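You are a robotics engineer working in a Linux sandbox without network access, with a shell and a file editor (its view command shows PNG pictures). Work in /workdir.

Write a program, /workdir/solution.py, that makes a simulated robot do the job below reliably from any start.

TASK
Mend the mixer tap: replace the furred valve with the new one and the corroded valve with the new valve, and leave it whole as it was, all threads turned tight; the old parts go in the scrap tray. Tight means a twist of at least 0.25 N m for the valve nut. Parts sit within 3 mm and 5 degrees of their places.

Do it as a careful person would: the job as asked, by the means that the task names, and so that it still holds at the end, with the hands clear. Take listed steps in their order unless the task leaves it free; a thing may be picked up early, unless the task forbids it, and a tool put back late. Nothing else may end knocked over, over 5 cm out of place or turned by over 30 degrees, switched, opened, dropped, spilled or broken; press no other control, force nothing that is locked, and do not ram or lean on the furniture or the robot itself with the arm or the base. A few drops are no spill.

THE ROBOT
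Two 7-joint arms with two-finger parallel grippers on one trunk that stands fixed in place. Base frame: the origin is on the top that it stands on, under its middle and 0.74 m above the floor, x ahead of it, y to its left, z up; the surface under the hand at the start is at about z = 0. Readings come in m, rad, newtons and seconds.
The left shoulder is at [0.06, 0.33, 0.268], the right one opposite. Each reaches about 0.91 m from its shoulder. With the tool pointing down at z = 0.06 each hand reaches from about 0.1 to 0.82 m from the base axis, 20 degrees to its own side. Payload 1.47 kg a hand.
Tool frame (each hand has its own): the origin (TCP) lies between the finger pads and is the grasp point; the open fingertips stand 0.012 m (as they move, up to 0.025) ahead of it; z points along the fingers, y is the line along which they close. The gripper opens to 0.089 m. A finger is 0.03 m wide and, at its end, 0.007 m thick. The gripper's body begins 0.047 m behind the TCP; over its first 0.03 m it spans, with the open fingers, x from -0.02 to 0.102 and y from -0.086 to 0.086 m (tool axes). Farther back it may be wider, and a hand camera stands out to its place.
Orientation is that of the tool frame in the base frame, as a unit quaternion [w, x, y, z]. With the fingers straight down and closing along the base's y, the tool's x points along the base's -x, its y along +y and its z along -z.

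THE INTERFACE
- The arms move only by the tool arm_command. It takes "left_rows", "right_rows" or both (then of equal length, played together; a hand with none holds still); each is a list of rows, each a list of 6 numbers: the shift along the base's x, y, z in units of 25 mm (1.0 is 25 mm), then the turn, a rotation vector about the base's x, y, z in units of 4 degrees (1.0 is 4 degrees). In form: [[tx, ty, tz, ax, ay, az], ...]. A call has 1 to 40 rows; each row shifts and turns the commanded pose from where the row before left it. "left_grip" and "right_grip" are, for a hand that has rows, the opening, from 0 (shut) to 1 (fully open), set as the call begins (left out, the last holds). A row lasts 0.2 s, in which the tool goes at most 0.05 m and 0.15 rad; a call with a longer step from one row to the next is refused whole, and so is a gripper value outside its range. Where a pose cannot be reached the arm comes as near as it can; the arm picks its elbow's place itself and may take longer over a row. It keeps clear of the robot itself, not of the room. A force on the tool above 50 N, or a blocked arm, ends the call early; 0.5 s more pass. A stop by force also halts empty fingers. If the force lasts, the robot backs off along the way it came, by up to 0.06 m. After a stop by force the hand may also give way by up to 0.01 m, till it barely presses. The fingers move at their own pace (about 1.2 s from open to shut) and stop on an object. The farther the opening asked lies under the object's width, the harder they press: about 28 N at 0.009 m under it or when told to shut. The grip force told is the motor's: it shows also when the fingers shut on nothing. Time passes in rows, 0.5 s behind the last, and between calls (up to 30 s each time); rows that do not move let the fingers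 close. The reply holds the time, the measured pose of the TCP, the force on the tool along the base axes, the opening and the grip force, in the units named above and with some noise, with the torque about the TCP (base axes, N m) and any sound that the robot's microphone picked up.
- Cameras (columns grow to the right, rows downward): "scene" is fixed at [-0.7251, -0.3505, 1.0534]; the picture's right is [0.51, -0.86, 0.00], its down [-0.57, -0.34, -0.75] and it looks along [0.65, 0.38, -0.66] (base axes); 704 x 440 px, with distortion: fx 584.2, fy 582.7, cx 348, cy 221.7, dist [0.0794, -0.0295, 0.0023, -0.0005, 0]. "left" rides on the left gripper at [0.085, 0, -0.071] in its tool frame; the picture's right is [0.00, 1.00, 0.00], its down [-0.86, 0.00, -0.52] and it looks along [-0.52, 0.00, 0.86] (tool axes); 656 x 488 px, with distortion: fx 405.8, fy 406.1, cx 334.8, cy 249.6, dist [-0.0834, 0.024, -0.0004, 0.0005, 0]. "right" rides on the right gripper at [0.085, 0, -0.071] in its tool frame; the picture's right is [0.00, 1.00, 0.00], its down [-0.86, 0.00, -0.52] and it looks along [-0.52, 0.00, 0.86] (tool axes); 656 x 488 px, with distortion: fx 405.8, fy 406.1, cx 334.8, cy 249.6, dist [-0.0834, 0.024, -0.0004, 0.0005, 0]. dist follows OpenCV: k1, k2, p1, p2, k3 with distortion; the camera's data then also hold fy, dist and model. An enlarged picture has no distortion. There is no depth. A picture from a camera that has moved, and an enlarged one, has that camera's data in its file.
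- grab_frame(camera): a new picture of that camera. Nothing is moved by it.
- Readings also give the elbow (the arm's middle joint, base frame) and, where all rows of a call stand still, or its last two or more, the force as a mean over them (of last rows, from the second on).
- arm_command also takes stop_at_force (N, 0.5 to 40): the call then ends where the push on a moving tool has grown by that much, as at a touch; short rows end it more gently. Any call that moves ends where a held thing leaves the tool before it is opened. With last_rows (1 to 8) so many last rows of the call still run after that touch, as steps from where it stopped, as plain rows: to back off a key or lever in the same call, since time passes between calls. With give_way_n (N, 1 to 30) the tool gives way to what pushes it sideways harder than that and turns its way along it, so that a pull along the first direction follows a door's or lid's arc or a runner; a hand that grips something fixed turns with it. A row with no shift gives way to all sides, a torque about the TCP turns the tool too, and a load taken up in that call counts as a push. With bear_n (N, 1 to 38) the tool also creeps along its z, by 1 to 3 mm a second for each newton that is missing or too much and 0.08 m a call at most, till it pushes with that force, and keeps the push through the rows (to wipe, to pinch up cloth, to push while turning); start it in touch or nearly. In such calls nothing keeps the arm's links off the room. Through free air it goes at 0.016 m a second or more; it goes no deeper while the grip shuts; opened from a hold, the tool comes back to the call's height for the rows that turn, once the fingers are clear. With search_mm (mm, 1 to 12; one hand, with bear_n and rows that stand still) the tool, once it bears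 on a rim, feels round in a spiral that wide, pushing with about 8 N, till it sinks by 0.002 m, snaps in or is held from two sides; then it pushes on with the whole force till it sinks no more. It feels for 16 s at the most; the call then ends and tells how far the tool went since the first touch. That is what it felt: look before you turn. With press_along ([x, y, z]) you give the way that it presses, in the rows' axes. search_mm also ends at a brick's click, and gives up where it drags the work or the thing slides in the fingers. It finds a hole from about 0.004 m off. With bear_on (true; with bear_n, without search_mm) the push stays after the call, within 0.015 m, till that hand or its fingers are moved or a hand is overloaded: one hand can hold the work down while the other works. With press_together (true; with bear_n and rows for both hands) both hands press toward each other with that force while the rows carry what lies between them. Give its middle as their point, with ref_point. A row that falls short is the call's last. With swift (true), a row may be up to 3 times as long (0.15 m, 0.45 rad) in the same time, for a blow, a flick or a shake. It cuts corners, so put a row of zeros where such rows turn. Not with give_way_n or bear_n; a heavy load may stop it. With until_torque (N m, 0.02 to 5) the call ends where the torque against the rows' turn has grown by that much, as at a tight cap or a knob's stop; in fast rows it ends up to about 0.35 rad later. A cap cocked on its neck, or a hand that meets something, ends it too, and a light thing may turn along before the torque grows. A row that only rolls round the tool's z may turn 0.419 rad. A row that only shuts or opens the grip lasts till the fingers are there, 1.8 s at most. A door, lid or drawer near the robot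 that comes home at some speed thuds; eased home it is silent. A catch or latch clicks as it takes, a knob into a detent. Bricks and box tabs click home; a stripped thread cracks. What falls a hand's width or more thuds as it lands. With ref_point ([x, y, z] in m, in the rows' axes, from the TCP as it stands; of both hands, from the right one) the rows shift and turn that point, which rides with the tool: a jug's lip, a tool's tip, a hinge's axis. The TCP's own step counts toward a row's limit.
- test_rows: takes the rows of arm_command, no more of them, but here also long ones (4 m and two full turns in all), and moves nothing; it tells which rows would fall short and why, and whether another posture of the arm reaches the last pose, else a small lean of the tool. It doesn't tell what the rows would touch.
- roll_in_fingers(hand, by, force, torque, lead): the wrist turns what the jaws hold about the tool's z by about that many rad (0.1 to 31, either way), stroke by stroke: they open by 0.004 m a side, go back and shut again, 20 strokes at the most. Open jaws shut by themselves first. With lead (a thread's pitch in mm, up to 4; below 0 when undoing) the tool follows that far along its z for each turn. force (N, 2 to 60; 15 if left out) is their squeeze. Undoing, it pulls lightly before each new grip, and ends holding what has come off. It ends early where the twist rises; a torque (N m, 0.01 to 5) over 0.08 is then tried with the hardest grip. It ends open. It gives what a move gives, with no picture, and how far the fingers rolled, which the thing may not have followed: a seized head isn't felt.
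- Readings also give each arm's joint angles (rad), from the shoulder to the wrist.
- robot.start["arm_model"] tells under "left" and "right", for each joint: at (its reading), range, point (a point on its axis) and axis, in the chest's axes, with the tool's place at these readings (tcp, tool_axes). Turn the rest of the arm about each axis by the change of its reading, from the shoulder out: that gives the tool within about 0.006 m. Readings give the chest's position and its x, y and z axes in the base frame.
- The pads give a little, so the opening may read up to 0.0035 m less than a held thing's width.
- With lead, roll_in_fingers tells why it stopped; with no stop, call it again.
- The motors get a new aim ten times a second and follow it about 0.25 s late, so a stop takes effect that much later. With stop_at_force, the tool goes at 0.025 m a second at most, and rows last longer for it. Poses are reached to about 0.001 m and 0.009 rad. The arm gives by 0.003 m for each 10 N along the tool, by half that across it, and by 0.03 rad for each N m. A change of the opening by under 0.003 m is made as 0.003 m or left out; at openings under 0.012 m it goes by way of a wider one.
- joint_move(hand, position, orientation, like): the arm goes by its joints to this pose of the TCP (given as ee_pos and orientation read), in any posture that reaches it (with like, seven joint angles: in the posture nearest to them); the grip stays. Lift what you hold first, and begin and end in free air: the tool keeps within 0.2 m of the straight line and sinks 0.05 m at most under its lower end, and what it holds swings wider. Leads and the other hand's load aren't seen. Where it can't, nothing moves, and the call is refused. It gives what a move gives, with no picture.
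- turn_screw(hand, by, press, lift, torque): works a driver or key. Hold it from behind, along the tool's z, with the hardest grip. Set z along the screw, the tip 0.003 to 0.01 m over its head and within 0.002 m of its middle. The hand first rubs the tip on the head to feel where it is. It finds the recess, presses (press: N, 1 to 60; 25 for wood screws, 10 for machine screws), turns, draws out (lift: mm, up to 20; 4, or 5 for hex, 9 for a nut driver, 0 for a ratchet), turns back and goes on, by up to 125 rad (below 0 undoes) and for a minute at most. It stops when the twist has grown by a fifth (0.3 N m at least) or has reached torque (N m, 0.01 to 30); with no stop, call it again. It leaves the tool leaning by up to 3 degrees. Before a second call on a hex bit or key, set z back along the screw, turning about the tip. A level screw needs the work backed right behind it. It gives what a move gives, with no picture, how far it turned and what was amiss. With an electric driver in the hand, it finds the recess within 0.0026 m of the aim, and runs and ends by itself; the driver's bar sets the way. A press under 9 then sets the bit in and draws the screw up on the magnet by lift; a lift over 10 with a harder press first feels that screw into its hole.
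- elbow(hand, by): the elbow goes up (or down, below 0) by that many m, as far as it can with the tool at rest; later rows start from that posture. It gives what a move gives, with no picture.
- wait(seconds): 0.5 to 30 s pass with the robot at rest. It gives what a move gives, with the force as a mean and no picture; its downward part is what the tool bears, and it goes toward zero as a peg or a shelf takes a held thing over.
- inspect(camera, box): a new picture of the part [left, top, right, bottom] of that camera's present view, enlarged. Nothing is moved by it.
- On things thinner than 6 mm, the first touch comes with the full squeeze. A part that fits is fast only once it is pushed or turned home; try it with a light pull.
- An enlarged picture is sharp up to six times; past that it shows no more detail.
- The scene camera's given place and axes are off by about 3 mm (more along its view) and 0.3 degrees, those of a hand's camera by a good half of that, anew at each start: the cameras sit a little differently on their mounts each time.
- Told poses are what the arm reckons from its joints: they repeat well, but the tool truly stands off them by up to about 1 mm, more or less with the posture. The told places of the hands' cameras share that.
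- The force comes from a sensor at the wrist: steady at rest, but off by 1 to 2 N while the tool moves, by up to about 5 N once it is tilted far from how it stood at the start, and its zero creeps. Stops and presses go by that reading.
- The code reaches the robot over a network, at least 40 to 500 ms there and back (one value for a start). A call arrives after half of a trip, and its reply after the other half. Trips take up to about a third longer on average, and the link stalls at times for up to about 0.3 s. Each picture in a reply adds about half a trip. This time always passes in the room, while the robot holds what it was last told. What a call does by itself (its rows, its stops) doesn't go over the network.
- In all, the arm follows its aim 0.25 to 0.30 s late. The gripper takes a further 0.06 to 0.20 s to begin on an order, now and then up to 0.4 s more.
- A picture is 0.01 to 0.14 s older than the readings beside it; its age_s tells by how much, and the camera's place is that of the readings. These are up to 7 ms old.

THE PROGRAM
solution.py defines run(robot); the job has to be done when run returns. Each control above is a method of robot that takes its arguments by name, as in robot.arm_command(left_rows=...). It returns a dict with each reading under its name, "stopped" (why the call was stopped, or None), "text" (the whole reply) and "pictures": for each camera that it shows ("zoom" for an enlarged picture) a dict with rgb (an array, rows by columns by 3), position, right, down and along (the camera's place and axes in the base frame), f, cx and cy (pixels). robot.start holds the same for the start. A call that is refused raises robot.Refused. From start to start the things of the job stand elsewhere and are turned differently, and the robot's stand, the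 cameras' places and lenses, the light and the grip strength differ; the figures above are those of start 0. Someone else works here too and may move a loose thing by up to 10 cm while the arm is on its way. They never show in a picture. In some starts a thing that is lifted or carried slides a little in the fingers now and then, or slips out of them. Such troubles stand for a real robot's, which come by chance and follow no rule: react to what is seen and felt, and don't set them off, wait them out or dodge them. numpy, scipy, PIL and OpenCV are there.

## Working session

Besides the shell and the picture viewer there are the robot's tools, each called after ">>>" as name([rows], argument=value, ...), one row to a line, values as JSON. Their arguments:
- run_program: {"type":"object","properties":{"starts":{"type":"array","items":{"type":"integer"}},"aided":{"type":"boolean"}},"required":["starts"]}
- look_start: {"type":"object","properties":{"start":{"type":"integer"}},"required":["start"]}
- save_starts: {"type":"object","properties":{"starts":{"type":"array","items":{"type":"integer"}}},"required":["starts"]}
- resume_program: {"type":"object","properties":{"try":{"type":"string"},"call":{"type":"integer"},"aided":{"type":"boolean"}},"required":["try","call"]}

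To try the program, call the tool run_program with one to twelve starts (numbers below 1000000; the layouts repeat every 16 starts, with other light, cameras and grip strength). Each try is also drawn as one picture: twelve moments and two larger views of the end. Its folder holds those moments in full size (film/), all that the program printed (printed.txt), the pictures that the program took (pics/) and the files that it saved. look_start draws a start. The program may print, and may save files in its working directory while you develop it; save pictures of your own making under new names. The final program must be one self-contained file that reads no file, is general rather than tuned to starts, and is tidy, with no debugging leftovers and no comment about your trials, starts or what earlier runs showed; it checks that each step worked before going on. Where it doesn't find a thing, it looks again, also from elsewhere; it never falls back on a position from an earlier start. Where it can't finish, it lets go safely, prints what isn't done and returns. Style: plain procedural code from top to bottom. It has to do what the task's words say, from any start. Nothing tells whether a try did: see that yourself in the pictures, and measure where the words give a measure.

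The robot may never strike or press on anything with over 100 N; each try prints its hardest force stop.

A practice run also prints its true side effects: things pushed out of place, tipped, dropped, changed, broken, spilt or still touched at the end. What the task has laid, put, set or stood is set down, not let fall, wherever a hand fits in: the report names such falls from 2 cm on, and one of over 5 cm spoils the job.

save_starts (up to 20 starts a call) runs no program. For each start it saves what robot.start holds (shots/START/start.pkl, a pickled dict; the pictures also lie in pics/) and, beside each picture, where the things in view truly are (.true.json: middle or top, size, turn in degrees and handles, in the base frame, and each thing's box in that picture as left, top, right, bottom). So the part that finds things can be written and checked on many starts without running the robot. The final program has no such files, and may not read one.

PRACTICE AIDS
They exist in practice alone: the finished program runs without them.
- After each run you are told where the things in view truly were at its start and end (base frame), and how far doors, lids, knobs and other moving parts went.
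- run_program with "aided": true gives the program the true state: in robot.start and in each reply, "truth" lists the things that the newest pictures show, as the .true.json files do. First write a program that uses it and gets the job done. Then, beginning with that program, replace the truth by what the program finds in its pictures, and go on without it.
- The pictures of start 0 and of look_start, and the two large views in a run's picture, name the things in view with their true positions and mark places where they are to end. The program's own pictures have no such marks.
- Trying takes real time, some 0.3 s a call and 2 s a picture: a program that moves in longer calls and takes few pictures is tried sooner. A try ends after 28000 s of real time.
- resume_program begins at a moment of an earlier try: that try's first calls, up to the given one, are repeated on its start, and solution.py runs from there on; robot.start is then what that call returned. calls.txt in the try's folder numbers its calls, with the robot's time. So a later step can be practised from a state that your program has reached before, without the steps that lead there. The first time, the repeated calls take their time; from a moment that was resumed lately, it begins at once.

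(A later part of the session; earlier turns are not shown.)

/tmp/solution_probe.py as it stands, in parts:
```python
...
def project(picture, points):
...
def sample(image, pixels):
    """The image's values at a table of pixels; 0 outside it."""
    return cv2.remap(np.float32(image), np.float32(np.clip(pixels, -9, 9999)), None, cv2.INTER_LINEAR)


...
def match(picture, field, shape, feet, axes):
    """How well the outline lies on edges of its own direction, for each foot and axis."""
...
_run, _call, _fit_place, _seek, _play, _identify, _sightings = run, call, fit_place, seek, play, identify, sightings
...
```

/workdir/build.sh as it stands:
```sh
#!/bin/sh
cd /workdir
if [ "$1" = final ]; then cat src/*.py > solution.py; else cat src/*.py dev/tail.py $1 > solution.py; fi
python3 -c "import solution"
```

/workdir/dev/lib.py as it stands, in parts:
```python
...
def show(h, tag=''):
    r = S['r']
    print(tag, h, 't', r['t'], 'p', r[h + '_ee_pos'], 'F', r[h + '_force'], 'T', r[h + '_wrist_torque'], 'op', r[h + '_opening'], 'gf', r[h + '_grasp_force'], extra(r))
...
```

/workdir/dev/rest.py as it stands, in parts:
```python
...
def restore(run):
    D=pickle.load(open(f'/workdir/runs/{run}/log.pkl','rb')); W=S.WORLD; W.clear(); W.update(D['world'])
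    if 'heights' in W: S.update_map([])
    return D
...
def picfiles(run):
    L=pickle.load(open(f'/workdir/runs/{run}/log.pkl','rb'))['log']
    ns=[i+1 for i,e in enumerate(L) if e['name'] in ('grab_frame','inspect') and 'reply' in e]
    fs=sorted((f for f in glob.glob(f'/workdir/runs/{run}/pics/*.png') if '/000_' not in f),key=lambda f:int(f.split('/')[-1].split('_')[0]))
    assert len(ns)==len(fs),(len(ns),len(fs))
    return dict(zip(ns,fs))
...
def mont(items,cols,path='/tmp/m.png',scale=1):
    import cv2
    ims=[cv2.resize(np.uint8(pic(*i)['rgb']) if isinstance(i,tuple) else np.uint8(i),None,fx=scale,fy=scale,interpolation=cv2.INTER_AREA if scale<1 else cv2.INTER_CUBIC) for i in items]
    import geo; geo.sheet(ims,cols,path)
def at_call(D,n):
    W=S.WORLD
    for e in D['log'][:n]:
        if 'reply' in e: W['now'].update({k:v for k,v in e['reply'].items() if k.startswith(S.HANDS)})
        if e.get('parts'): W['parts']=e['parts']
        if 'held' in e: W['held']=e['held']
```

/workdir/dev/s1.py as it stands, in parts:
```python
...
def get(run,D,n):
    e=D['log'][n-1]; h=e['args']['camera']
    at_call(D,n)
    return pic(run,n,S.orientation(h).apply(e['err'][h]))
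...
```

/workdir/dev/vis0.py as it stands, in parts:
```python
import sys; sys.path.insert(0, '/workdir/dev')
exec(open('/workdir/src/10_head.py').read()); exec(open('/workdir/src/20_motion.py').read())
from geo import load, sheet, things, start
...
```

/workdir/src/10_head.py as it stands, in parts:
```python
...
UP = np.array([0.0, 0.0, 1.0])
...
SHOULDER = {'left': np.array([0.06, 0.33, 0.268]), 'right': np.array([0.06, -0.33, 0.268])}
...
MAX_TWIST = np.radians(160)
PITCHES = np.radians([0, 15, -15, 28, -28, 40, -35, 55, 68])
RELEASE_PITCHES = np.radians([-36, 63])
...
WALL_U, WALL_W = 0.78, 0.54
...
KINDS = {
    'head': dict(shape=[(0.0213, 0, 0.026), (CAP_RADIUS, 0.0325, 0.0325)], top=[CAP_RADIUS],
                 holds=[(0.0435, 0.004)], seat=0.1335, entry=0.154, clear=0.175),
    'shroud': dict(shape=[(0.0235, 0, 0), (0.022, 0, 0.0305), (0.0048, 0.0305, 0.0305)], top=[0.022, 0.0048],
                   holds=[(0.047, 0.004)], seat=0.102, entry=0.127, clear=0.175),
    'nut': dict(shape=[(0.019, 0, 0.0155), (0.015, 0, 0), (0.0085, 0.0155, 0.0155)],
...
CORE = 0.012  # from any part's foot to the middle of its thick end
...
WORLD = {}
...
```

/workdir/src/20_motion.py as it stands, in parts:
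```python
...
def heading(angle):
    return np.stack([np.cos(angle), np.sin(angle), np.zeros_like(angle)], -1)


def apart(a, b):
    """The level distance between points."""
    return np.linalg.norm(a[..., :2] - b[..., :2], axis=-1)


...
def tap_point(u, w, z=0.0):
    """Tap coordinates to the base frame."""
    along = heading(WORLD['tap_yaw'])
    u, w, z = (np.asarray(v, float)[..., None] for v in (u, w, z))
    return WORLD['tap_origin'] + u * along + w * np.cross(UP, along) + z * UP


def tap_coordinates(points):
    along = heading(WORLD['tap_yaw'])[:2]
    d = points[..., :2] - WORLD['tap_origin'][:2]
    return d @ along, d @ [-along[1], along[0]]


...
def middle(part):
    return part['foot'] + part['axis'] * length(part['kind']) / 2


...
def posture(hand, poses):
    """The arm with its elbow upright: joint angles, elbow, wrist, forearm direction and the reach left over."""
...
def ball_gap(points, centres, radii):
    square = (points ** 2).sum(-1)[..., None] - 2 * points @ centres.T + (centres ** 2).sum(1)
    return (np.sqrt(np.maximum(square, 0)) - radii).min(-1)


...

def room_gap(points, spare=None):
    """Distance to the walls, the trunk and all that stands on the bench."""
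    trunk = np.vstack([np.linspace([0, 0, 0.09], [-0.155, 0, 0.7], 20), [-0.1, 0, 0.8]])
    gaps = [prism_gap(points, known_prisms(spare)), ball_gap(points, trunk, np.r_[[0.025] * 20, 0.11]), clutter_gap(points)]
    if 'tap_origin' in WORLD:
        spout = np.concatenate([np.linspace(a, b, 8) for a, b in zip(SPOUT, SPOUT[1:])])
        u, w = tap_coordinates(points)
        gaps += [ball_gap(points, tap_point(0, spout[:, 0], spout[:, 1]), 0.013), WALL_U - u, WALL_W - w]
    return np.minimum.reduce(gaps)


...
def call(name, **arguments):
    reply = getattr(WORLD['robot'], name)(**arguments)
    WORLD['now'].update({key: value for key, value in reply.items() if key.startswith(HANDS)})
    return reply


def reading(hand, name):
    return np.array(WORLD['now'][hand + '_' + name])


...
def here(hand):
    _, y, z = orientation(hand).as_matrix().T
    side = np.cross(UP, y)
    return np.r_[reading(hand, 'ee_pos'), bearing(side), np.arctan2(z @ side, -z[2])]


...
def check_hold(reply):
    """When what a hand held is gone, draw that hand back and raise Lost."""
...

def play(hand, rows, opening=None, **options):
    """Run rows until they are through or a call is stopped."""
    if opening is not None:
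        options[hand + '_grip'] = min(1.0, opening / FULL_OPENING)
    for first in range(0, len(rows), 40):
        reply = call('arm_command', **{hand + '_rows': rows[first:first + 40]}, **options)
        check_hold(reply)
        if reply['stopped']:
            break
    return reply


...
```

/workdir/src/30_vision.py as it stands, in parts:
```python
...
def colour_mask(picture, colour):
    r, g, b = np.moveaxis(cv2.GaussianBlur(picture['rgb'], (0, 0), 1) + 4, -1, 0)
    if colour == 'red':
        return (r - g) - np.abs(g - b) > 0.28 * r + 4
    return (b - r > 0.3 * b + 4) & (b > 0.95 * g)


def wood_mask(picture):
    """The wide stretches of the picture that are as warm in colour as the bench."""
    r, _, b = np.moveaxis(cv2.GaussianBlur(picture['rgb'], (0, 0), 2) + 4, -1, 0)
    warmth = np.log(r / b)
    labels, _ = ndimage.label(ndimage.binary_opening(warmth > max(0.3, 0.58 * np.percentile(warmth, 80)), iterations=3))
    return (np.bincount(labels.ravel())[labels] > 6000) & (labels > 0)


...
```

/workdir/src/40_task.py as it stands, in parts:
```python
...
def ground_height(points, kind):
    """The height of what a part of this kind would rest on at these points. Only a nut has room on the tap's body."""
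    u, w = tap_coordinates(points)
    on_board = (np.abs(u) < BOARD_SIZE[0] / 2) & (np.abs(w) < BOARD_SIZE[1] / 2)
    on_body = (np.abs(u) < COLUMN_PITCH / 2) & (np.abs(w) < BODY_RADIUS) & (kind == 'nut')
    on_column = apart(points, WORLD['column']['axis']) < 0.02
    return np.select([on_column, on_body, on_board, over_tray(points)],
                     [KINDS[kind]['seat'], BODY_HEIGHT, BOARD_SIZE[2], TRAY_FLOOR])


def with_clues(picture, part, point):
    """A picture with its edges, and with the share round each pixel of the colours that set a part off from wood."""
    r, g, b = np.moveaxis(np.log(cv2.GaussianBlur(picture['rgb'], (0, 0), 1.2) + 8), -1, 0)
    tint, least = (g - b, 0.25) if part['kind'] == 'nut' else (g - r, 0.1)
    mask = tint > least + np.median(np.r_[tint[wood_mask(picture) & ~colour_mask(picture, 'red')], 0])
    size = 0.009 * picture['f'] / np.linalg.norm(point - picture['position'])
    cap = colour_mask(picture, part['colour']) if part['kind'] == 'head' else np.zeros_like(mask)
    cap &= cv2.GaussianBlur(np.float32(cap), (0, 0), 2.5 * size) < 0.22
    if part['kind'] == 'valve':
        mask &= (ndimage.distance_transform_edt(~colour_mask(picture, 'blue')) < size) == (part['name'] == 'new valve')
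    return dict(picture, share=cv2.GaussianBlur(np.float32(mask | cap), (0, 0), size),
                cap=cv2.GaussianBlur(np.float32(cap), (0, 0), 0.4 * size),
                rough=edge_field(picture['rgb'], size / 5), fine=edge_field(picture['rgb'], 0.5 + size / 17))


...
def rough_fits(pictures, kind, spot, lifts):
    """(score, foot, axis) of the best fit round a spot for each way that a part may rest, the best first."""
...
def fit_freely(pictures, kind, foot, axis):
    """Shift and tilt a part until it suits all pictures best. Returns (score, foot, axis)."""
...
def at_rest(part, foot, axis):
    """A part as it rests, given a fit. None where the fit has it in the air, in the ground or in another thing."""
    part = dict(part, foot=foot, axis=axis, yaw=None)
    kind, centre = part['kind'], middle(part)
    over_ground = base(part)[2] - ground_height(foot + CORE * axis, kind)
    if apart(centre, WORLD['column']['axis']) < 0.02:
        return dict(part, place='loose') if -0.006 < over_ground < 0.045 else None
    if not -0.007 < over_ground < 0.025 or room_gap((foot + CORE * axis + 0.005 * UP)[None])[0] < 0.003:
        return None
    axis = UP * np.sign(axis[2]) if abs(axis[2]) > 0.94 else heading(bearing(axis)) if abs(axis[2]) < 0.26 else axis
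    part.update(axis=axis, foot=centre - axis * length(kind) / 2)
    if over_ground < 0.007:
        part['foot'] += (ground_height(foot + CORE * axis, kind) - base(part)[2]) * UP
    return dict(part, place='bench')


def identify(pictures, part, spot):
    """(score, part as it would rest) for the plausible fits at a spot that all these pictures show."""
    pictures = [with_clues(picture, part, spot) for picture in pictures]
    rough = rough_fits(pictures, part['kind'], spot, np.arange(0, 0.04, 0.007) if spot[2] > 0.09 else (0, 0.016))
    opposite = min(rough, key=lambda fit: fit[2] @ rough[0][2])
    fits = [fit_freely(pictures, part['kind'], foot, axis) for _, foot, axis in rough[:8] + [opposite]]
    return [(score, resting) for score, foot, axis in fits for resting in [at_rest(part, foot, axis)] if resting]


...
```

View /tmp/m.png

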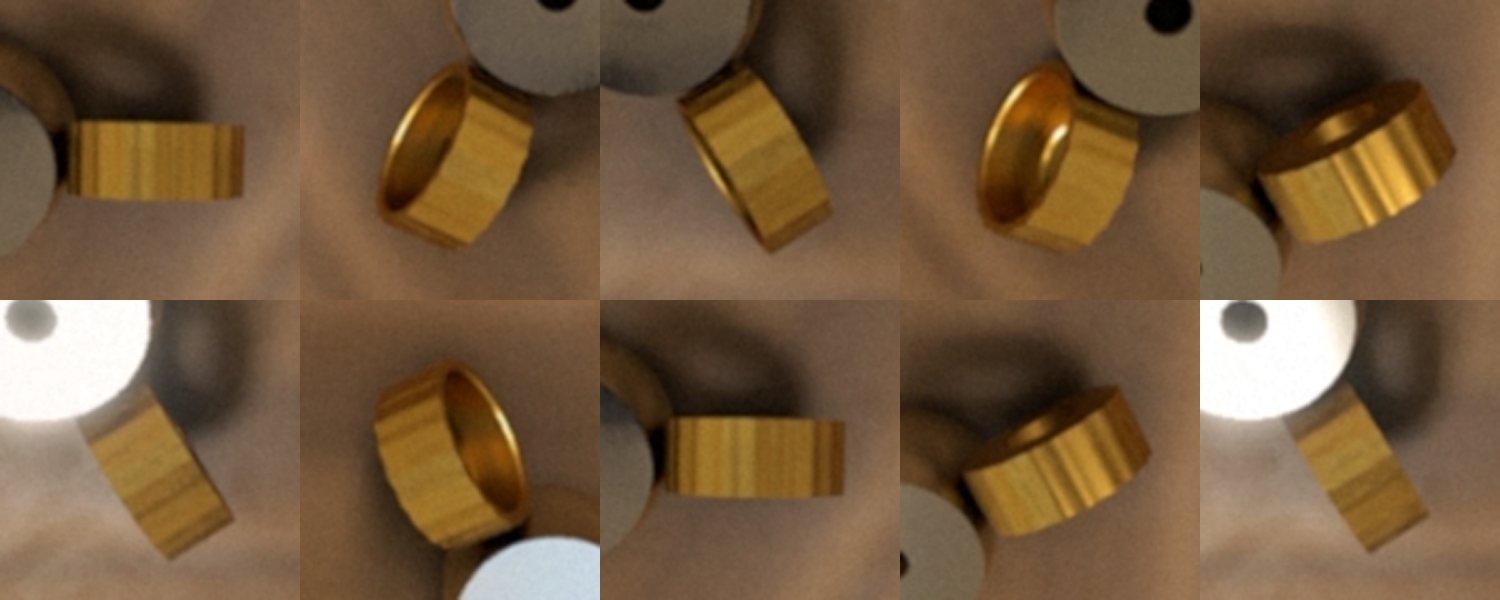

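```bash
cd /workdir && grep -n -A14 "^the cold nut was not between" runs/030_start55/printed.txt | sed -n '10,45p' | grep "sight\|IDENT\|pic" | cut -c1-200; cat > dev/s8.py <<'E'
from s1 import *
run='030_start55'; D=restore(run); W=S.WORLD
at_call(D,689); W['tray']=D['log'][688]['tray']; W['column']=W['columns'][1]
pf=picfiles(run); print([n for n in pf if 660<n<700])
part=dict(kind='nut',name='cold nut',place='lost')
ns=[n for n in pf if 660<n<700]
tru=np.array([0.421,-0.009,0.021])
ps=[S.with_clues(get(run,D,n),part,tru) for n in (ns[0],689,697)]
for r in S.rough_fits(ps,'nut',tru,(0,0.016))[:8]:
    f=S.fit_freely(ps,'nut',r[1],r[2]); print('%.2f'%r[0],r[1],r[2],'-> %.2f'%f[0],f[1]+0.00775*f[2],f[2],bool(S.at_rest(part,f[1],f[2])))
for a in np.radians([-60,120]):
  f=S.fit_freely(ps,'nut',tru-0.00775*S.heading(a),S.heading(a)); print('true start -> %.2f'%f[0],f[1]+0.00775*f[2],f[2],bool(S.at_rest(part,f[1],f[2])))
  for p in ps: print('   ',S.sample(p['share'],S.project(p,f[1]+0.012*f[2])[None,None]),S.match(p,p['fine'],S.KINDS['nut']['shape'],f[1][None],f[2][None]),S.match(p,p['rough'],S.KINDS['nut']['shape'],f[1][None],f[2][None]))
E
cd dev; python3 s8.py
```

```text
549-  655 r 1258 JM [0.2036 -0.1900 0.3500 105 0] j3 0.00 F[0.6 -0.5 0.5] Tz -0.02 op 0.0533 g 0 travel<go_over<pick_up<strip head pan, tilt: [-0.072, 1.164]
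550-  657 r 1261 7 [0.2053 -0.1893 0.1976 105 -0] j3 0.01 F[0.7 -0.1 0.8] Tz -0.01 op 0.0533 g 0 travel<go_over<pick_up<strip head pan, tilt: [-0.072, 1.164]
551-  659 r 1266 22 [0.2056 -0.1894 0.1377 105 0] j3 0.00 F[0.4 0.0 0.8] Tz -0.03 op 0.0533 g 0 feel_down<close_on<pick_up<strip head pan, tilt: [-0.072, 1.164]
552-  660 r 1267 1 [0.2058 -0.1892 0.1381 105 0] j3 0.00 F[0.4 -0.2 0.9] Tz -0.02 op 0.0533 g 0 settle<close_on<pick_up<strip head pan, tilt: [-0.072, 1.164]
553-  661 r 1268 1 [0.2047 -0.1895 0.1380 105 0] j3 0.00 F[0.3 0.1 0.7] Tz -0.02 op 0.0533 g 0 settle<close_on<pick_up<strip head pan, tilt: [-0.072, 1.164]
554-  662 r 1270 1 [0.2048 -0.1888 0.1397 105 0] j3 0.00 F[-1.1 -0.7 4.7] Tz -0.03 op 0.0157 g 28 set_jaws<close_on<pick_up<strip head pan, tilt: [-0.072, 1.164]
559-  667 pic right snap<view<search<seek
560-   sight
564-  673 pic right snap<view<search<seek
566-  676 pic right snap<view<search<seek
567-   IDENT 3 [ 0.205 -0.19   0.116] 0.19 (array([ 0.203, -0.177,  0.125]), array([0.04, 0.98, 0.18]), 'loose')
570-  681 pic right snap<view<search<seek
571-   sight 0.34[ 0.42 -0.01  0.02]
912-  1096 pic left snap<view<search<seek
913-   sight 0.09[ 0.41 -0.02  0.03]
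915-  1099 pic left snap<view<search<seek
918-  1103 pic left snap<view<search<seek
919-   IDENT 3 [ 0.205 -0.19   0.116] 0.38 (array([ 0.201, -0.191,  0.11 ]), array([-0.07,  0.05,  1.  ]), 'loose')
921-  1106 pic left snap<view<search<seek
922-   sight 0.32[ 0.42 -0.01  0.02]
[667, 673, 676, 681, 689, 697]
0.41 [ 0.427 -0.019  0.019] [-0.5    0.866  0.   ] -> 0.70 [ 0.42  -0.009  0.02 ] [-0.465  0.85   0.249] False
0.40 [ 0.418 -0.008  0.019] [ 0.5   -0.866  0.   ] -> 0.73 [ 0.421 -0.009  0.022] [ 0.462 -0.851 -0.249] False
0.39 [ 0.422 -0.006  0.024] [ 0.387 -0.224  0.894] -> 0.39 [ 0.422 -0.01   0.032] [ 0.252 -0.266  0.93 ] True
0.38 [ 0.424 -0.007  0.024] [-0.    -0.447  0.894] -> 0.38 [ 0.423 -0.009  0.033] [ 0.117 -0.384  0.916] True
0.38 [ 0.418 -0.007  0.024] [ 0.224 -0.387  0.894] -> 0.39 [ 0.422 -0.011  0.032] [ 0.234 -0.229  0.945] True
0.36 [ 0.418 -0.015  0.021] [0.243 0.    0.97 ] -> 0.38 [ 0.419 -0.013  0.031] [ 0.261 -0.173  0.95 ] True
0.36 [ 0.422 -0.009  0.024] [0.447 0.    0.894] -> 0.37 [ 0.426 -0.007  0.03 ] [ 0.499 -0.213  0.84 ] True
0.36 [ 0.42  -0.012  0.021] [ 0.121 -0.21   0.97 ] -> 0.39 [ 0.423 -0.01   0.032] [ 0.251 -0.267  0.931] True
true start -> 0.73 [ 0.42  -0.009  0.022] [ 0.463 -0.851 -0.249] False
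    [[0.818]] [0.247] [0.317]
    [[0.602]] [1.168] [1.134]
    [[0.807]] [0.774] [0.745]
true start -> 0.71 [ 0.42  -0.009  0.021] [-0.463  0.85   0.25 ] False
    [[0.624]] [0.292] [0.348]
    [[0.605]] [1.165] [1.108]
    [[0.749]] [0.763] [0.718]
```

```bash
cd /workdir && sed -n '165,$p' runs/030_start26/printed.txt | grep "sight\|IDENT\|SEEK\|FIT\|close_on" | sed 's/head pan.*//; s/array//g; s/  */ /g' | cut -c1-150 | awk '/sight/{print; next} /IDENT/{print substr($0,1,42); next} {print}' | tail -75
```

```text
 198 l 321 3 [0.2553 0.3394 0.2299 60 -0] j3 -0.02 F[-0.4 -0.8 0.2] Tz 0.00 op 0.0389 g 0 straight<close_on<pick_up<scrap 
 sight 0.35[0.25 0.39 0.12] 0.29[0.26 0.49 0.05] 0.15[0.27 0.53 0.02] 0.13[0.11 0.31 0.01]
 IDENT 3 [0.252 0.393 0.117] 0.26 (([0.249
 IDENT 3 [0.255 0.34 0.1 ] 0.38 (([0.259, 
 sight 0.31[0.23 0.38 0.08] 0.19[0. 0.29 0.01] 0.19[0.11 0.3 0.02] 0.19[0.11 0.35 0.05]
 IDENT 3 [0.229 0.381 0.082] 0.25 (([0.237
 sight 0.23[0.25 0.39 0.08] 0.19[0.09 0.38 0.01] 0.18[0.27 0.48 0.02] 0.18[0.12 0.3 0.01]
 sight 0.32[0.39 0.01 0.01] 0.23[0.38 0.05 0.05] 0.19[0.07 0.28 0.01] 0.18[0.27 0.38 0.12]
 IDENT 3 [0.388 0.011 0.014] 0.00 None
 sight 0.28[0.05 0.28 0.01] 0.19[0.11 0.29 0.02] 0.17[0.09 0.37 0.01] 0.16[0.12 0.35 0.01]
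 sight 0.29[0.27 0.49 0.01] 0.28[0.25 0.39 0.08] 0.25[0.27 0.57 0.06] 0.21[0.08 0.38 0.01]
 sight 0.35[0.26 0.6 0.01] 0.23[0.03 0.38 0.02] 0.16[0.1 0.35 0.01] 0.14[0.01 0.37 0.02]
 IDENT 3 [0.265 0.598 0.005] 0.24 (([0.265
 sight 0.55[0.39 0.01 0.05] 0.19[0.38 0.06 0.01] 0.16[ 0.28 -0.19 0.01] 0.14[0.39 0. 0.01]
 sight 0.28[0.57 0.12 0.06] 0.17[0.64 0.04 0.02] 0.16[0.37 0.28 0.01] 0.12[0.42 0.51 0.02]
 sight 0.34[0.38 0.01 0.02] 0.31[0.4 0.06 0.02] 0.23[0.22 0.17 0.08] 0.18[0.06 0.04 0.06]
 IDENT 3 [0.398 0.065 0.017] 0.33 (([0.377
 sight 0.15[0.41 0.46 0.01] 0.09[0.52 0.32 0.01] 0.07[0.52 0.35 0.02] 0.07[0.53 0.69 0.01]
 sight 0.12[0.38 0.53 0.06] 0.10[0.16 0.87 0.01] 0.09[0.19 0.67 0.02] 0.08[0.27 0.54 0.01]
 sight 0.17[-0.01 0.75 0.01] 0.11[-0.03 0.75 0.01] 0.10[0.21 0.58 0.01] 0.07[0.21 0.6 0.01]
 sight 0.11[0.54 0.19 0.02] 0.07[ 0.64 -0.18 0.01] 0.05[ 0.66 -0.26 0.02] 0.04[0.59 0.09 0.01]
 sight 0.10[0.45 0.68 0.02] 0.08[0.43 0.73 0.01] 0.07[0.51 0.91 0.02] 0.06[0.53 0.57 0. ]
 sight 0.28[0.38 0. 0.01] 0.22[ 0.42 -0.1 0.02] 0.20[ 0.09 -0.38 0.01] 0.20[ 0.23 -0.11 0.02]
 sight 0.26[ 0.12 -0.3 0.02] 0.22[ 0.11 -0.35 0.01] 0.19[ 0.24 -0.05 0.02] 0.19[ 0.12 -0.34 0.02]
 sight 0.30[0.26 0.42 0.02] 0.27[0.49 0.42 0.01] 0.24[0.28 0.49 0.01] 0.17[0.28 0.53 0.02]
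 IDENT 3 [0.263 0.416 0.017] 0.21 (([0.238
 IDENT 3 [0.494 0.423 0.01 ] 0.00 None
 IDENT 3 [0.275 0.487 0.015] 0.33 (([0.27 
 sight 0.35[0.23 0.38 0.08] 0.21[0. 0.28 0.01] 0.20[0.09 0.38 0.01] 0.19[0.11 0.3 0.02]
 IDENT 3 [0.23 0.383 0.081] 0.26 (([0.231,
 IDENT 3 [0.004 0.283 0.013] 0.33 (([-0.01
 sight 0.26[0.26 0.39 0.12] 0.23[0.27 0.48 0.06] 0.22[0.39 0.08 0.02] 0.21[0.04 0.5 0.01]
 IDENT 3 [0.264 0.385 0.122] 0.29 (([0.273
 IDENT 3 [0.387 0.077 0.02 ] 0.35 (([0.419
 IDENT 3 [0.036 0.497 0.014] 0.28 (([0.004
 sight 0.23[0.26 0.39 0.08] 0.21[0.29 0.42 0.02] 0.20[0.13 0.36 0.02] 0.17[0.13 0.34 0.02]
 IDENT 3 [0.287 0.416 0.016] 0.24 (([0.27 
 IDENT 3 [0.127 0.358 0.017] 0.37 (([0.129
 IDENT 3 [0.126 0.335 0.018] 0.35 (([0.143
 sight 0.38[0.26 0.49 0.01] 0.26[0.25 0.38 0.08] 0.22[0.08 0.38 0.01] 0.17[0.11 0.3 0.01]
 IDENT 3 [0.031 0.051 0.013] 0.37 (([0.037
 sight 0.29[0.27 0.49 0.02] 0.26[0.27 0.57 0.06] 0.25[0.07 0.37 0.02] 0.25[0.23 0.39 0.08]
 IDENT 3 [0.271 0.572 0.059] 0.27 (([0.27 
 IDENT 3 [0.27 0.527 0.017] 0.23 (([0.271,
 sight 0.22[0.03 0.38 0.01] 0.18[0.26 0.6 0.01] 0.15[0.1 0.35 0.01] 0.14[0.01 0.37 0.02]
 IDENT 3 [0.26 0.597 0.013] 0.25 (([0.273,
 IDENT 3 [0.105 0.348 0.01 ] 0.00 None
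 sight 0.25[0.24 0.11 0.08] 0.17[ 0.44 -0.13 0.01] 0.15[0.4 0.06 0.02] 0.14[0.21 0.09 0.02]
 IDENT 3 [0.237 0.114 0.081] 0.26 (([0.237
 IDENT 3 [ 0.441 -0.13 0.005] 0.55 (([ 0.4
 SEEK hot valve lost at [0.255 0.34 0. ] -> bench [ 0.4505 -0.1152 0.0462] tilt 37 truth ('new valve', [0.319, 0.332, 0.033], 0, -114.0)
 FIT hot valve [ 0.4455 -0.0941 0.0462] score 0.55 truth ('new valve', [0.319, 0.332, 0.033], 0)
 FIT hot valve [ 0.4452 -0.094 0.0462] score 0.49 truth ('new valve', [0.319, 0.332, 0.033], 0)
 592 r 1017 27 [0.4248 -0.0954 0.0680 -171 -28] j3 -0.03 F[-0.1 -0.3 0.0] Tz 0.05 op 0.0391 g 0 feel_down<close_on<pick_up<scrap 
 593 r 1018 14 [0.4255 -0.0949 0.0644 -171 -28] j3 -0.04 F[-0.1 0.0 0.0] Tz 0.02 op 0.0391 g 0 feel_down<close_on<pick_up<scrap 
 594 r 1020 13 [0.4260 -0.0949 0.0636 -171 -28] j3 -0.04 F[-0.5 -0.5 0.3] Tz 0.04 op 0.0391 g 0 feel_down<close_on<pick_up<scrap 
 595 r 1021 3 [0.3935 -0.1009 0.1263 -171 -28] j3 -0.02 F[0.1 -0.5 -0.2] Tz 0.05 op 0.0391 g 0 straight<close_on<pick_up<scrap 
 sight 0.19[ 0.44 -0.12 0.01] 0.17[ 0.43 -0.09 0.01] 0.15[0.45 0.12 0.01] 0.13[ 0.43 -0.09 0.01]
 sight 0.44[0.23 0.38 0.08] 0.23[0.09 0.37 0.01] 0.22[0. 0.28 0.01] 0.21[0.11 0.31 0.01]
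 IDENT 3 [0.23 0.383 0.079] 0.27 (([0.23 ,
 IDENT 3 [0.255 0.34 0.1 ] 0.31 (([0.245, 
 sight 0.28[0.26 0.39 0.12] 0.27[0.4 0.08 0.01] 0.23[0.27 0.48 0.05] 0.23[-0.02 0.5 0.02]
 sight 0.41[0.39 0.01 0.01] 0.30[0.4 0.08 0.02] 0.27[0.57 0.1 0. ] 0.21[0.12 0.27 0.06]
 IDENT 3 [0.388 0.01 0.014] 0.53 (([0.383,
 SEEK hot valve lost at [ 0.445 -0.094 0. ] -> bench [0.3826 0.0299 0.012 ] tilt 90 truth ('new valve', [0.319, 0.332, 0.033], 0, -114.0)
 FIT hot valve [0.3841 0.032 0.012 ] score 0.69 truth ('new valve', [0.319, 0.332, 0.033], 0)
 654 r 1140 27 [0.3822 0.0428 0.0495 102 -35] j3 0.40 F[-0.2 -0.5 0.0] Tz 0.06 op 0.0384 g 0 feel_down<close_on<pick_up<scrap 
 655 r 1141 14 [0.3824 0.0404 0.0464 102 -35] j3 0.40 F[-0.1 -0.4 -0.2] Tz 0.06 op 0.0384 g 0 feel_down<close_on<pick_up<scrap 
 656 r 1144 13 [0.3843 0.0297 0.0316 102 -35] j3 0.39 F[-1.2 -0.4 1.7] Tz 0.09 op 0.0384 g 0 feel_down<close_on<pick_up<scrap 
 657 r 1146 1 [0.3843 0.0291 0.0310 102 -35] j3 0.39 F[-0.1 -0.2 -0.1] Tz 0.05 op 0.0245 g 28 set_jaws<close_on<pick_up<scrap 
```

```bash
cd /workdir && python3 - <<'E'
def sub(f,a,b):
    s=open(f).read(); assert s.count(a)==1,(f,a,s.count(a)); open(f,'w').write(s.replace(a,b))
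H,M,V,T=['src/'+n for n in ('10_head.py','20_motion.py','30_vision.py','40_task.py')]
sub(H,"55, 68])","55, 62])")
sub(M,'''def room_gap(points, spare=None):''','''def wall_gap(points):
    u, w = tap_coordinates(points)
    return np.minimum(WALL_U - u, WALL_W - w)


def room_gap(points, spare=None):''')
sub(M,"""        u, w = tap_coordinates(points)
        gaps += [ball_gap(points, tap_point(0, spout[:, 0], spout[:, 1]), 0.013), WALL_U - u, WALL_W - w]""",
"""        gaps += [ball_gap(points, tap_point(0, spout[:, 0], spout[:, 1]), 0.013), wall_gap(points)]""")
sub(M,'''def play(hand, rows, opening=None, **options):''','''def mind_elbow(hand, rows):
    """The arm lets its elbow drift. Raise it off a wall, and return how many rows can be played before the next check."""
    if 'tap_origin' not in WORLD or wall_gap(SHOULDER[hand]) > 0.38:
        return 40
    if wall_gap(reading(hand, 'elbow')) < min(0.16, wall_gap(posture(hand, here(hand)[None])[1][0]) - 0.02):
        check_hold(call('elbow', hand=hand, by=0.2))
    drift = np.cumsum(np.abs(rows) @ [0.01, 0.01, 0.005, 0.025, 0.025, 0.006])
    return int(np.clip(np.searchsorted(drift, wall_gap(reading(hand, 'elbow')) - 0.08), 2, 40))


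def play(hand, rows, opening=None, **options):''')
sub(M,"""    for first in range(0, len(rows), 40):
        reply = call('arm_command', **{hand + '_rows': rows[first:first + 40]}, **options)
        check_hold(reply)
        if reply['stopped']:
            break
    return reply
""","""    while True:
        count = mind_elbow(hand, rows)
        reply, rows = call('arm_command', **{hand + '_rows': rows[:count]}, **options), rows[count:]
        check_hold(reply)
        if reply['stopped'] or not rows:
            return reply
""")
sub(T,'''    """A picture with its edges, and with the share round each pixel of the colours that set a part off from wood."""
''','''    """A picture with its edges, and with the share round each pixel of the colours that set a part off from wood.

    What has paper all round it is print.
    """
''')
sub(T,"""    mask = tint > least + np.median(np.r_[tint[wood_mask(picture) & ~colour_mask(picture, 'red')], 0])
    size = 0.009 * picture['f'] / np.linalg.norm(point - picture['position'])
""","""    wood, size = wood_mask(picture), 0.009 * picture['f'] / np.linalg.norm(point - picture['position'])
    mask = tint > least + np.median(np.r_[tint[wood & ~colour_mask(picture, 'red')], 0])
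    paper = cv2.GaussianBlur(np.float32(~wood & (picture['rgb'].mean(2) > 70)), (0, 0), 3 * size) > 0.7
""")
sub(T,"share=cv2.GaussianBlur(np.float32(mask | cap), (0, 0), size),","share=cv2.GaussianBlur(np.float32(mask | cap), (0, 0), size) * ~paper,")
sub(T,"""None where the fit has it in the air, in the ground or in another thing.""","""None where the fit has it in the air, in the ground or in its twin's place.""")
sub(T,"""    if not -0.007 < over_ground < 0.025 or room_gap((foot + CORE * axis + 0.005 * UP)[None])[0] < 0.003:
        return None
""","""    twins = [other for other in WORLD['parts'] if other['kind'] == kind and other['place'] != 'lost']
    if not -0.007 < over_ground < 0.025 or any(apart(middle(twin), centre) < 0.02 for twin in twins):
        return None
""")
sub(T,'''    """(score, part as it would rest) for the plausible fits at a spot that all these pictures show."""''',
'''    """(score, part as it would rest) for the fits at a spot. One inside another thing counts for less."""''')
sub(T,"""    return [(score, resting) for score, foot, axis in fits for resting in [at_rest(part, foot, axis)] if resting]
""","""    inside = [room_gap((foot + CORE * axis + 0.005 * UP)[None], WORLD['column']['axis'])[0] < 0.003 for _, foot, axis in fits]
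    return [(score - 0.2 * within, resting) for (score, foot, axis), within in zip(fits, inside)
            for resting in [at_rest(part, foot, axis)] if resting]
""")
E
./build.sh; cat > dev/s8.py <<'E'
from s1 import *
import re
# replay every IDENT of the given runs with the present code
for run in sys.argv[1:]:
    D=restore(run); W=S.WORLD; pf=picfiles(run); txt=open(f'/workdir/runs/{run}/printed.txt').read().split('\n')
    last=None; pics=[]; wide=None; out=[]
    for l in txt:
        m=re.match(r'\s+(\d+) pic',l)
        if m: pics.append(int(m.group(1)))
        if l.startswith('   sight'): wide=pics[-1]
        m=re.match(r'\s+IDENT (\d) \[([^]]*)\] (\S+)',l)
        if m and float(m.group(3))>=0.36:
            k=int(m.group(1)); spot=np.array(m.group(2).split(),float); ns=[wide]+pics[-(k-1):]
            sk=next(s for s in D['seeks'] if s['first']<=ns[-1]<=s['last']); part=dict(sk['part'],place='lost')
            ps=[get(run,D,n) for n in ns]; W['tray']=D['log'][ns[0]-1]['tray']; cols=W['columns']
            done=sum(p['place']=='tap' for p in W['parts'] if p['name'].startswith('cold'))
            W['column']=cols[0] if done==4 and not part['name'].startswith('cold') else cols[1]
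            s,q=max(S._identify(ps,part,spot),key=lambda x:x[0],default=(0,None))
            print(run[4:],ns[-1],part['name'],spot.round(2),m.group(3),'-> %.2f'%s,q and (S.middle(q).round(3).tolist(),'t%.0f'%np.degrees(np.arccos(np.clip(q['axis'][2],-1,1))),q['place']),flush=True)
E
cd dev; (python3 s8.py 030_start26 030_start49 030_start65 028_start58 028_start64 > /tmp/a.txt 2>&1 & python3 s8.py 030_start55 028_start49 028_start55 > /tmp/b.txt 2>&1; wait); cat /tmp/a.txt /tmp/b.txt
```

```text
start26 92 hot head [0.5  0.44 0.02] 0.76 -> 0.76 ([0.496, 0.441, 0.016], 't180', 'bench')
start26 172 hot nut [0.43 0.34 0.02] 1.41 -> 1.41 ([0.427, 0.344, 0.008], 't0', 'bench')
start26 216 hot valve [0.26 0.34 0.1 ] 0.38 -> 0.36 ([0.259, 0.347, 0.131], 't160', 'loose')
start26 469 hot valve [0.13 0.36 0.02] 0.37 -> 0.46 ([0.144, 0.36, 0.046], 't42', 'bench')
start26 499 hot valve [0.03 0.05 0.01] 0.37 -> 0.37 ([0.037, 0.024, 0.021], 't123', 'bench')
start26 576 hot valve [ 0.44 -0.13  0.  ] 0.55 -> 0.56 ([0.451, -0.116, 0.046], 't37', 'bench')
start26 642 hot valve [0.39 0.01 0.01] 0.53 -> 0.53 ([0.383, 0.03, 0.012], 't90', 'bench')
start49 103 hot head [ 0.37 -0.15  0.02] 0.85 -> 0.85 ([0.371, -0.149, 0.021], 't90', 'bench')
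start49 140 hot shroud [ 0.23 -0.06  0.1 ] 0.36 -> 0.34 ([0.231, -0.061, 0.088], 't90', 'bench')
start49 149 hot shroud [ 0.56 -0.14  0.01] 1.01 -> 1.01 ([0.556, -0.138, 0.015], 't0', 'bench')
start49 194 hot nut [0.35 0.1  0.02] 0.82 -> 0.81 ([0.347, 0.11, 0.008], 't180', 'bench')
start49 321 hot nut [ 0.37 -0.02  0.02] 1.39 -> 1.39 ([0.37, -0.024, 0.008], 't0', 'bench')
start49 478 hot head [ 0.35 -0.06  0.01] 0.94 -> 0.94 ([0.35, -0.061, 0.016], 't0', 'bench')
start49 709 cold nut [0.34 0.02 0.02] 1.40 -> 1.40 ([0.337, 0.024, 0.008], 't0', 'bench')
start49 773 cold valve [ 0.21 -0.29  0.1 ] 0.45 -> 0.45 ([0.212, -0.293, 0.128], 't154', 'loose')
start49 791 cold valve [ 0.37 -0.31  0.01] 0.62 -> 0.62 ([0.357, -0.289, 0.031], 't90', 'bench')
start65 95 hot shroud [0.35 0.   0.02] 0.85 -> 0.85 ([0.349, 0.003, 0.015], 't180', 'bench')
start65 186 hot nut [ 0.31 -0.1   0.01] 1.44 -> 1.44 ([0.308, -0.102, 0.008], 't0', 'bench')
start65 288 new valve [ 0.27 -0.11  0.05] 0.72 -> 0.72 ([0.272, -0.111, 0.033], 't0', 'bench')
start65 728 cold valve [ 0.3  -0.57  0.06] 0.60 -> 0.61 ([0.295, -0.598, 0.029], 't65', 'bench')
start58 197 new valve [0.32 0.31 0.01] 0.81 -> 0.80 ([0.32, 0.314, 0.033], 't0', 'bench')
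start58 667 cold head [0.4  0.14 0.02] 0.60 -> 0.60 ([0.403, 0.137, 0.021], 't90', 'bench')
start58 692 cold head [0.26 0.15 0.15] 0.37 -> 0.37 ([0.255, 0.164, 0.152], 't19', 'loose')
start64 93 hot head [0.23 0.3  0.02] 0.84 -> 0.84 ([0.227, 0.295, 0.016], 't180', 'bench')
start64 239 hot valve [0.26 0.17 0.01] 0.58 -> 0.58 ([0.252, 0.191, 0.012], 't90', 'bench')
start64 306 hot valve [0.36 0.32 0.05] 0.70 -> 0.70 ([0.377, 0.332, 0.012], 't90', 'bench')
start64 491 hot shroud [0.31 0.19 0.01] 1.18 -> 1.18 ([0.305, 0.19, 0.015], 't0', 'bench')
start64 704 cold shroud [ 0.24 -0.14  0.01] 1.15 -> 1.15 ([0.242, -0.139, 0.015], 't0', 'bench')
start64 837 new valve [0.26 0.54 0.06] 0.74 -> 0.76 ([0.263, 0.539, 0.033], 't0', 'bench')
start55 72 hot head [0.35 0.03 0.01] 1.10 -> 1.11 ([0.347, 0.031, 0.016], 't0', 'bench')
start55 150 hot nut [ 0.42 -0.14  0.02] 0.94 -> 0.94 ([0.422, -0.144, 0.008], 't180', 'bench')
start55 219 hot valve [ 0.23 -0.37  0.05] 0.68 -> 0.68 ([0.237, -0.379, 0.026], 't70', 'bench')
start55 567 cold head [ 0.3  -0.    0.01] 1.07 -> 1.07 ([0.301, 0.0, 0.016], 't0', 'bench')
start55 697 cold nut [ 0.42 -0.01  0.02] 0.41 -> 0.60 ([0.42, -0.009, 0.019], 't90', 'bench')
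start55 806 cold valve [ 0.2  -0.19  0.14] 0.43 -> 0.44 ([0.205, -0.192, 0.123], 't177', 'loose')
start55 812 cold valve [ 0.2  -0.19  0.1 ] 0.44 -> 0.44 ([0.204, -0.191, 0.128], 't177', 'loose')
start55 849 cold valve [ 0.64 -0.19  0.01] 0.57 -> 0.57 ([0.641, -0.209, 0.012], 't90', 'bench')
start55 953 new valve [0.04 0.11 0.06] 0.66 -> 0.66 ([0.028, 0.108, 0.033], 't0', 'bench')
start55 1009 cold nut [ 0.2  -0.19  0.12] 0.48 -> 0.43 ([0.206, -0.19, 0.121], 't10', 'loose')
start55 1021 cold nut [ 0.42 -0.01  0.02] 0.49 -> 0.53 ([0.42, -0.01, 0.019], 't90', 'bench')
start55 1055 cold nut [ 0.2  -0.19  0.12] 0.54 -> 0.54 ([0.203, -0.192, 0.118], 't10', 'loose')
start55 1075 cold nut [ 0.42 -0.02  0.  ] 0.38 -> 0.42 ([0.423, -0.011, 0.034], 't29', 'bench')
start55 1103 cold nut [ 0.2  -0.19  0.12] 0.38 -> 0.38 ([0.201, -0.191, 0.112], 't6', 'loose')
start55 1112 cold nut [ 0.42 -0.01  0.02] 0.41 -> 0.60 ([0.421, -0.009, 0.019], 't90', 'bench')
start55 1171 cold nut [ 0.2  -0.19  0.12] 0.54 -> 0.55 ([0.203, -0.194, 0.111], 't17', 'loose')
start55 1276 cold nut [ 0.42 -0.01  0.02] 0.41 -> 0.40 ([0.425, -0.008, 0.031], 't37', 'bench')
start55 1304 cold nut [ 0.2  -0.19  0.12] 0.47 -> 0.47 ([0.205, -0.191, 0.12], 't5', 'loose')
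start55 1316 cold nut [ 0.42 -0.01  0.02] 0.45 -> 0.50 ([0.419, -0.011, 0.019], 't90', 'bench')
start55 1423 cold nut [ 0.41 -0.02  0.02] 0.36 -> 0.51 ([0.42, -0.009, 0.019], 't90', 'bench')
start55 1443 cold nut [ 0.2  -0.19  0.12] 0.40 -> 0.40 ([0.202, -0.192, 0.111], 't9', 'loose')
start49 91 hot head [ 0.48 -0.26  0.02] 0.93 -> 0.92 ([0.486, -0.244, 0.021], 't90', 'bench')
start49 117 hot shroud [ 0.3  -0.01  0.02] 0.82 -> 0.82 ([0.299, -0.008, 0.015], 't180', 'bench')
start49 167 hot nut [ 0.35 -0.08  0.01] 1.43 -> 1.43 ([0.353, -0.079, 0.008], 't0', 'bench')
start49 241 new valve [ 0.34 -0.2   0.05] 0.75 -> 0.75 ([0.321, -0.224, 0.012], 't90', 'bench')
start49 266 new valve [ 0.33 -0.21  0.05] 0.71 -> 0.70 ([0.32, -0.225, 0.012], 't90', 'bench')
start49 287 new valve [ 0.33 -0.21  0.06] 0.73 -> 0.73 ([0.32, -0.225, 0.012], 't90', 'bench')
start49 305 new valve [ 0.33 -0.22  0.06] 0.81 -> 0.82 ([0.319, -0.225, 0.012], 't90', 'bench')
start49 429 hot nut [ 0.34 -0.12  0.01] 1.42 -> 1.42 ([0.335, -0.117, 0.008], 't0', 'bench')
start49 756 cold shroud [0.62 0.05 0.01] 0.92 -> 0.92 ([0.624, 0.051, 0.015], 't0', 'bench')
start55 70 hot head [0.32 0.08 0.01] 1.14 -> 1.13 ([0.316, 0.074, 0.016], 't0', 'bench')
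start55 150 hot nut [0.26 0.1  0.02] 0.77 -> 0.78 ([0.257, 0.094, 0.008], 't180', 'bench')
start55 219 hot valve [ 0.19 -0.37  0.02] 0.66 -> 0.66 ([0.202, -0.361, 0.016], 't90', 'bench')
start55 524 cold shroud [ 0.47 -0.1   0.01] 1.19 -> 1.19 ([0.471, -0.099, 0.015], 't0', 'bench')
```

```bash
cd /workdir/dev && cat > s9.py <<'E'
from s1 import *
import cv2
ims=[]
for run,n,pt in (('030_start26',576,[0.451,-0.116,0.046]),('030_start49',791,[0.357,-0.289,0.031]),('030_start26',469,[0.144,0.36,0.046])):
    D=restore(run); pf=sorted(picfiles(run)); i=pf.index(n)
    for m in pf[i-1:i+1]:
        p=S.with_clues(get(run,D,m),dict(kind='valve',name='old'),np.array(pt)); im=np.uint8(p['rgb']).copy()
        x,y=S.project(p,np.array(pt)).astype(int); cv2.circle(im,(x,y),50,(255,0,255),1)
        im[...,1]=np.where((p['share']>0.3)&(np.indices(im.shape[:2]).sum(0)%4==0),255,im[...,1]); ims.append(im)
mont(ims,3,scale=0.75)
E
python3 s9.py
```

```text
(no output)
```

View /tmp/m.png

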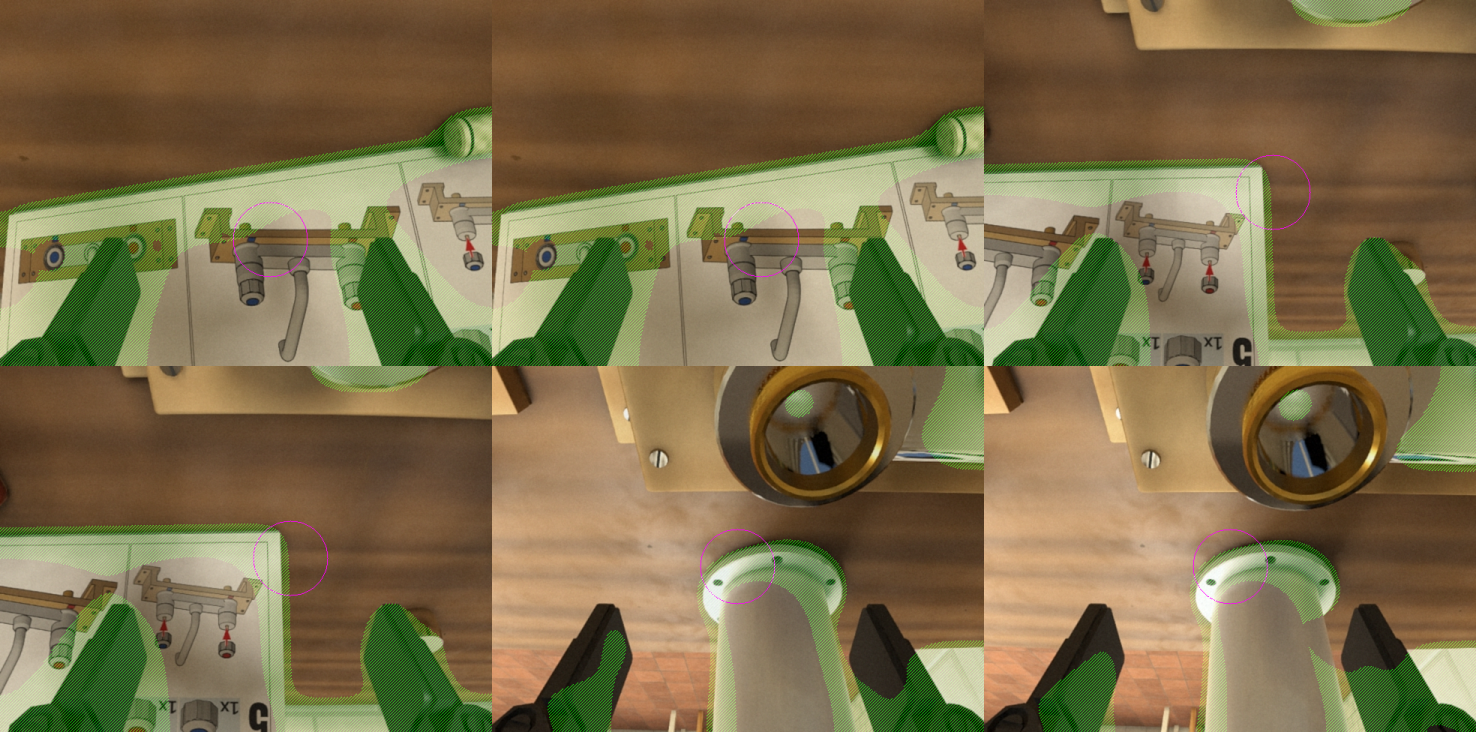

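```bash
cd /workdir/dev && cat > s9.py <<'E'
from s1 import *
import cv2
ims=[]
for run,pt,lf in (('030_start26',[0.451,-0.116,0.046],(0.524,-0.109,-78)),('030_start49',[0.357,-0.289,0.031],(0.456,-0.503,-89)),('030_start55',[0.42,-0.009,0.02],(0.452,-0.417,-80))):
    D=restore(run); W=S.WORLD
    im=np.dstack([W['heights']/0.28*255]*3); im[...,0]=np.where(W['clutter'][:,:,2]==0,255,im[...,0]*0.6); im[...,1]*=0.6; im[...,2]*=0.6
    im=cv2.resize(np.uint8(im),None,fx=6,fy=6,interpolation=cv2.INTER_NEAREST)
    f=lambda p:(int((p[1]+1.0)/0.01*6+3),int((p[0]+0.4)/0.01*6+3))
    cv2.circle(im,f(pt),5,(0,255,0),2)
    a=np.radians(lf[2]); c=np.array([lf[0],lf[1],0]); q=[c+i*0.21*S.heading(a)+j*0.095*S.heading(a+np.pi/2) for i,j in((1,1),(1,-1),(-1,-1),(-1,1))]
    cv2.polylines(im,[np.int32([f(p) for p in q])],True,(255,255,0))
    x,y=f(c); ims.append(im[max(y-260,0):y+200,max(x-260,0):x+260])
mont(ims,3)
E
python3 s9.py
```

```text
(no output)
```

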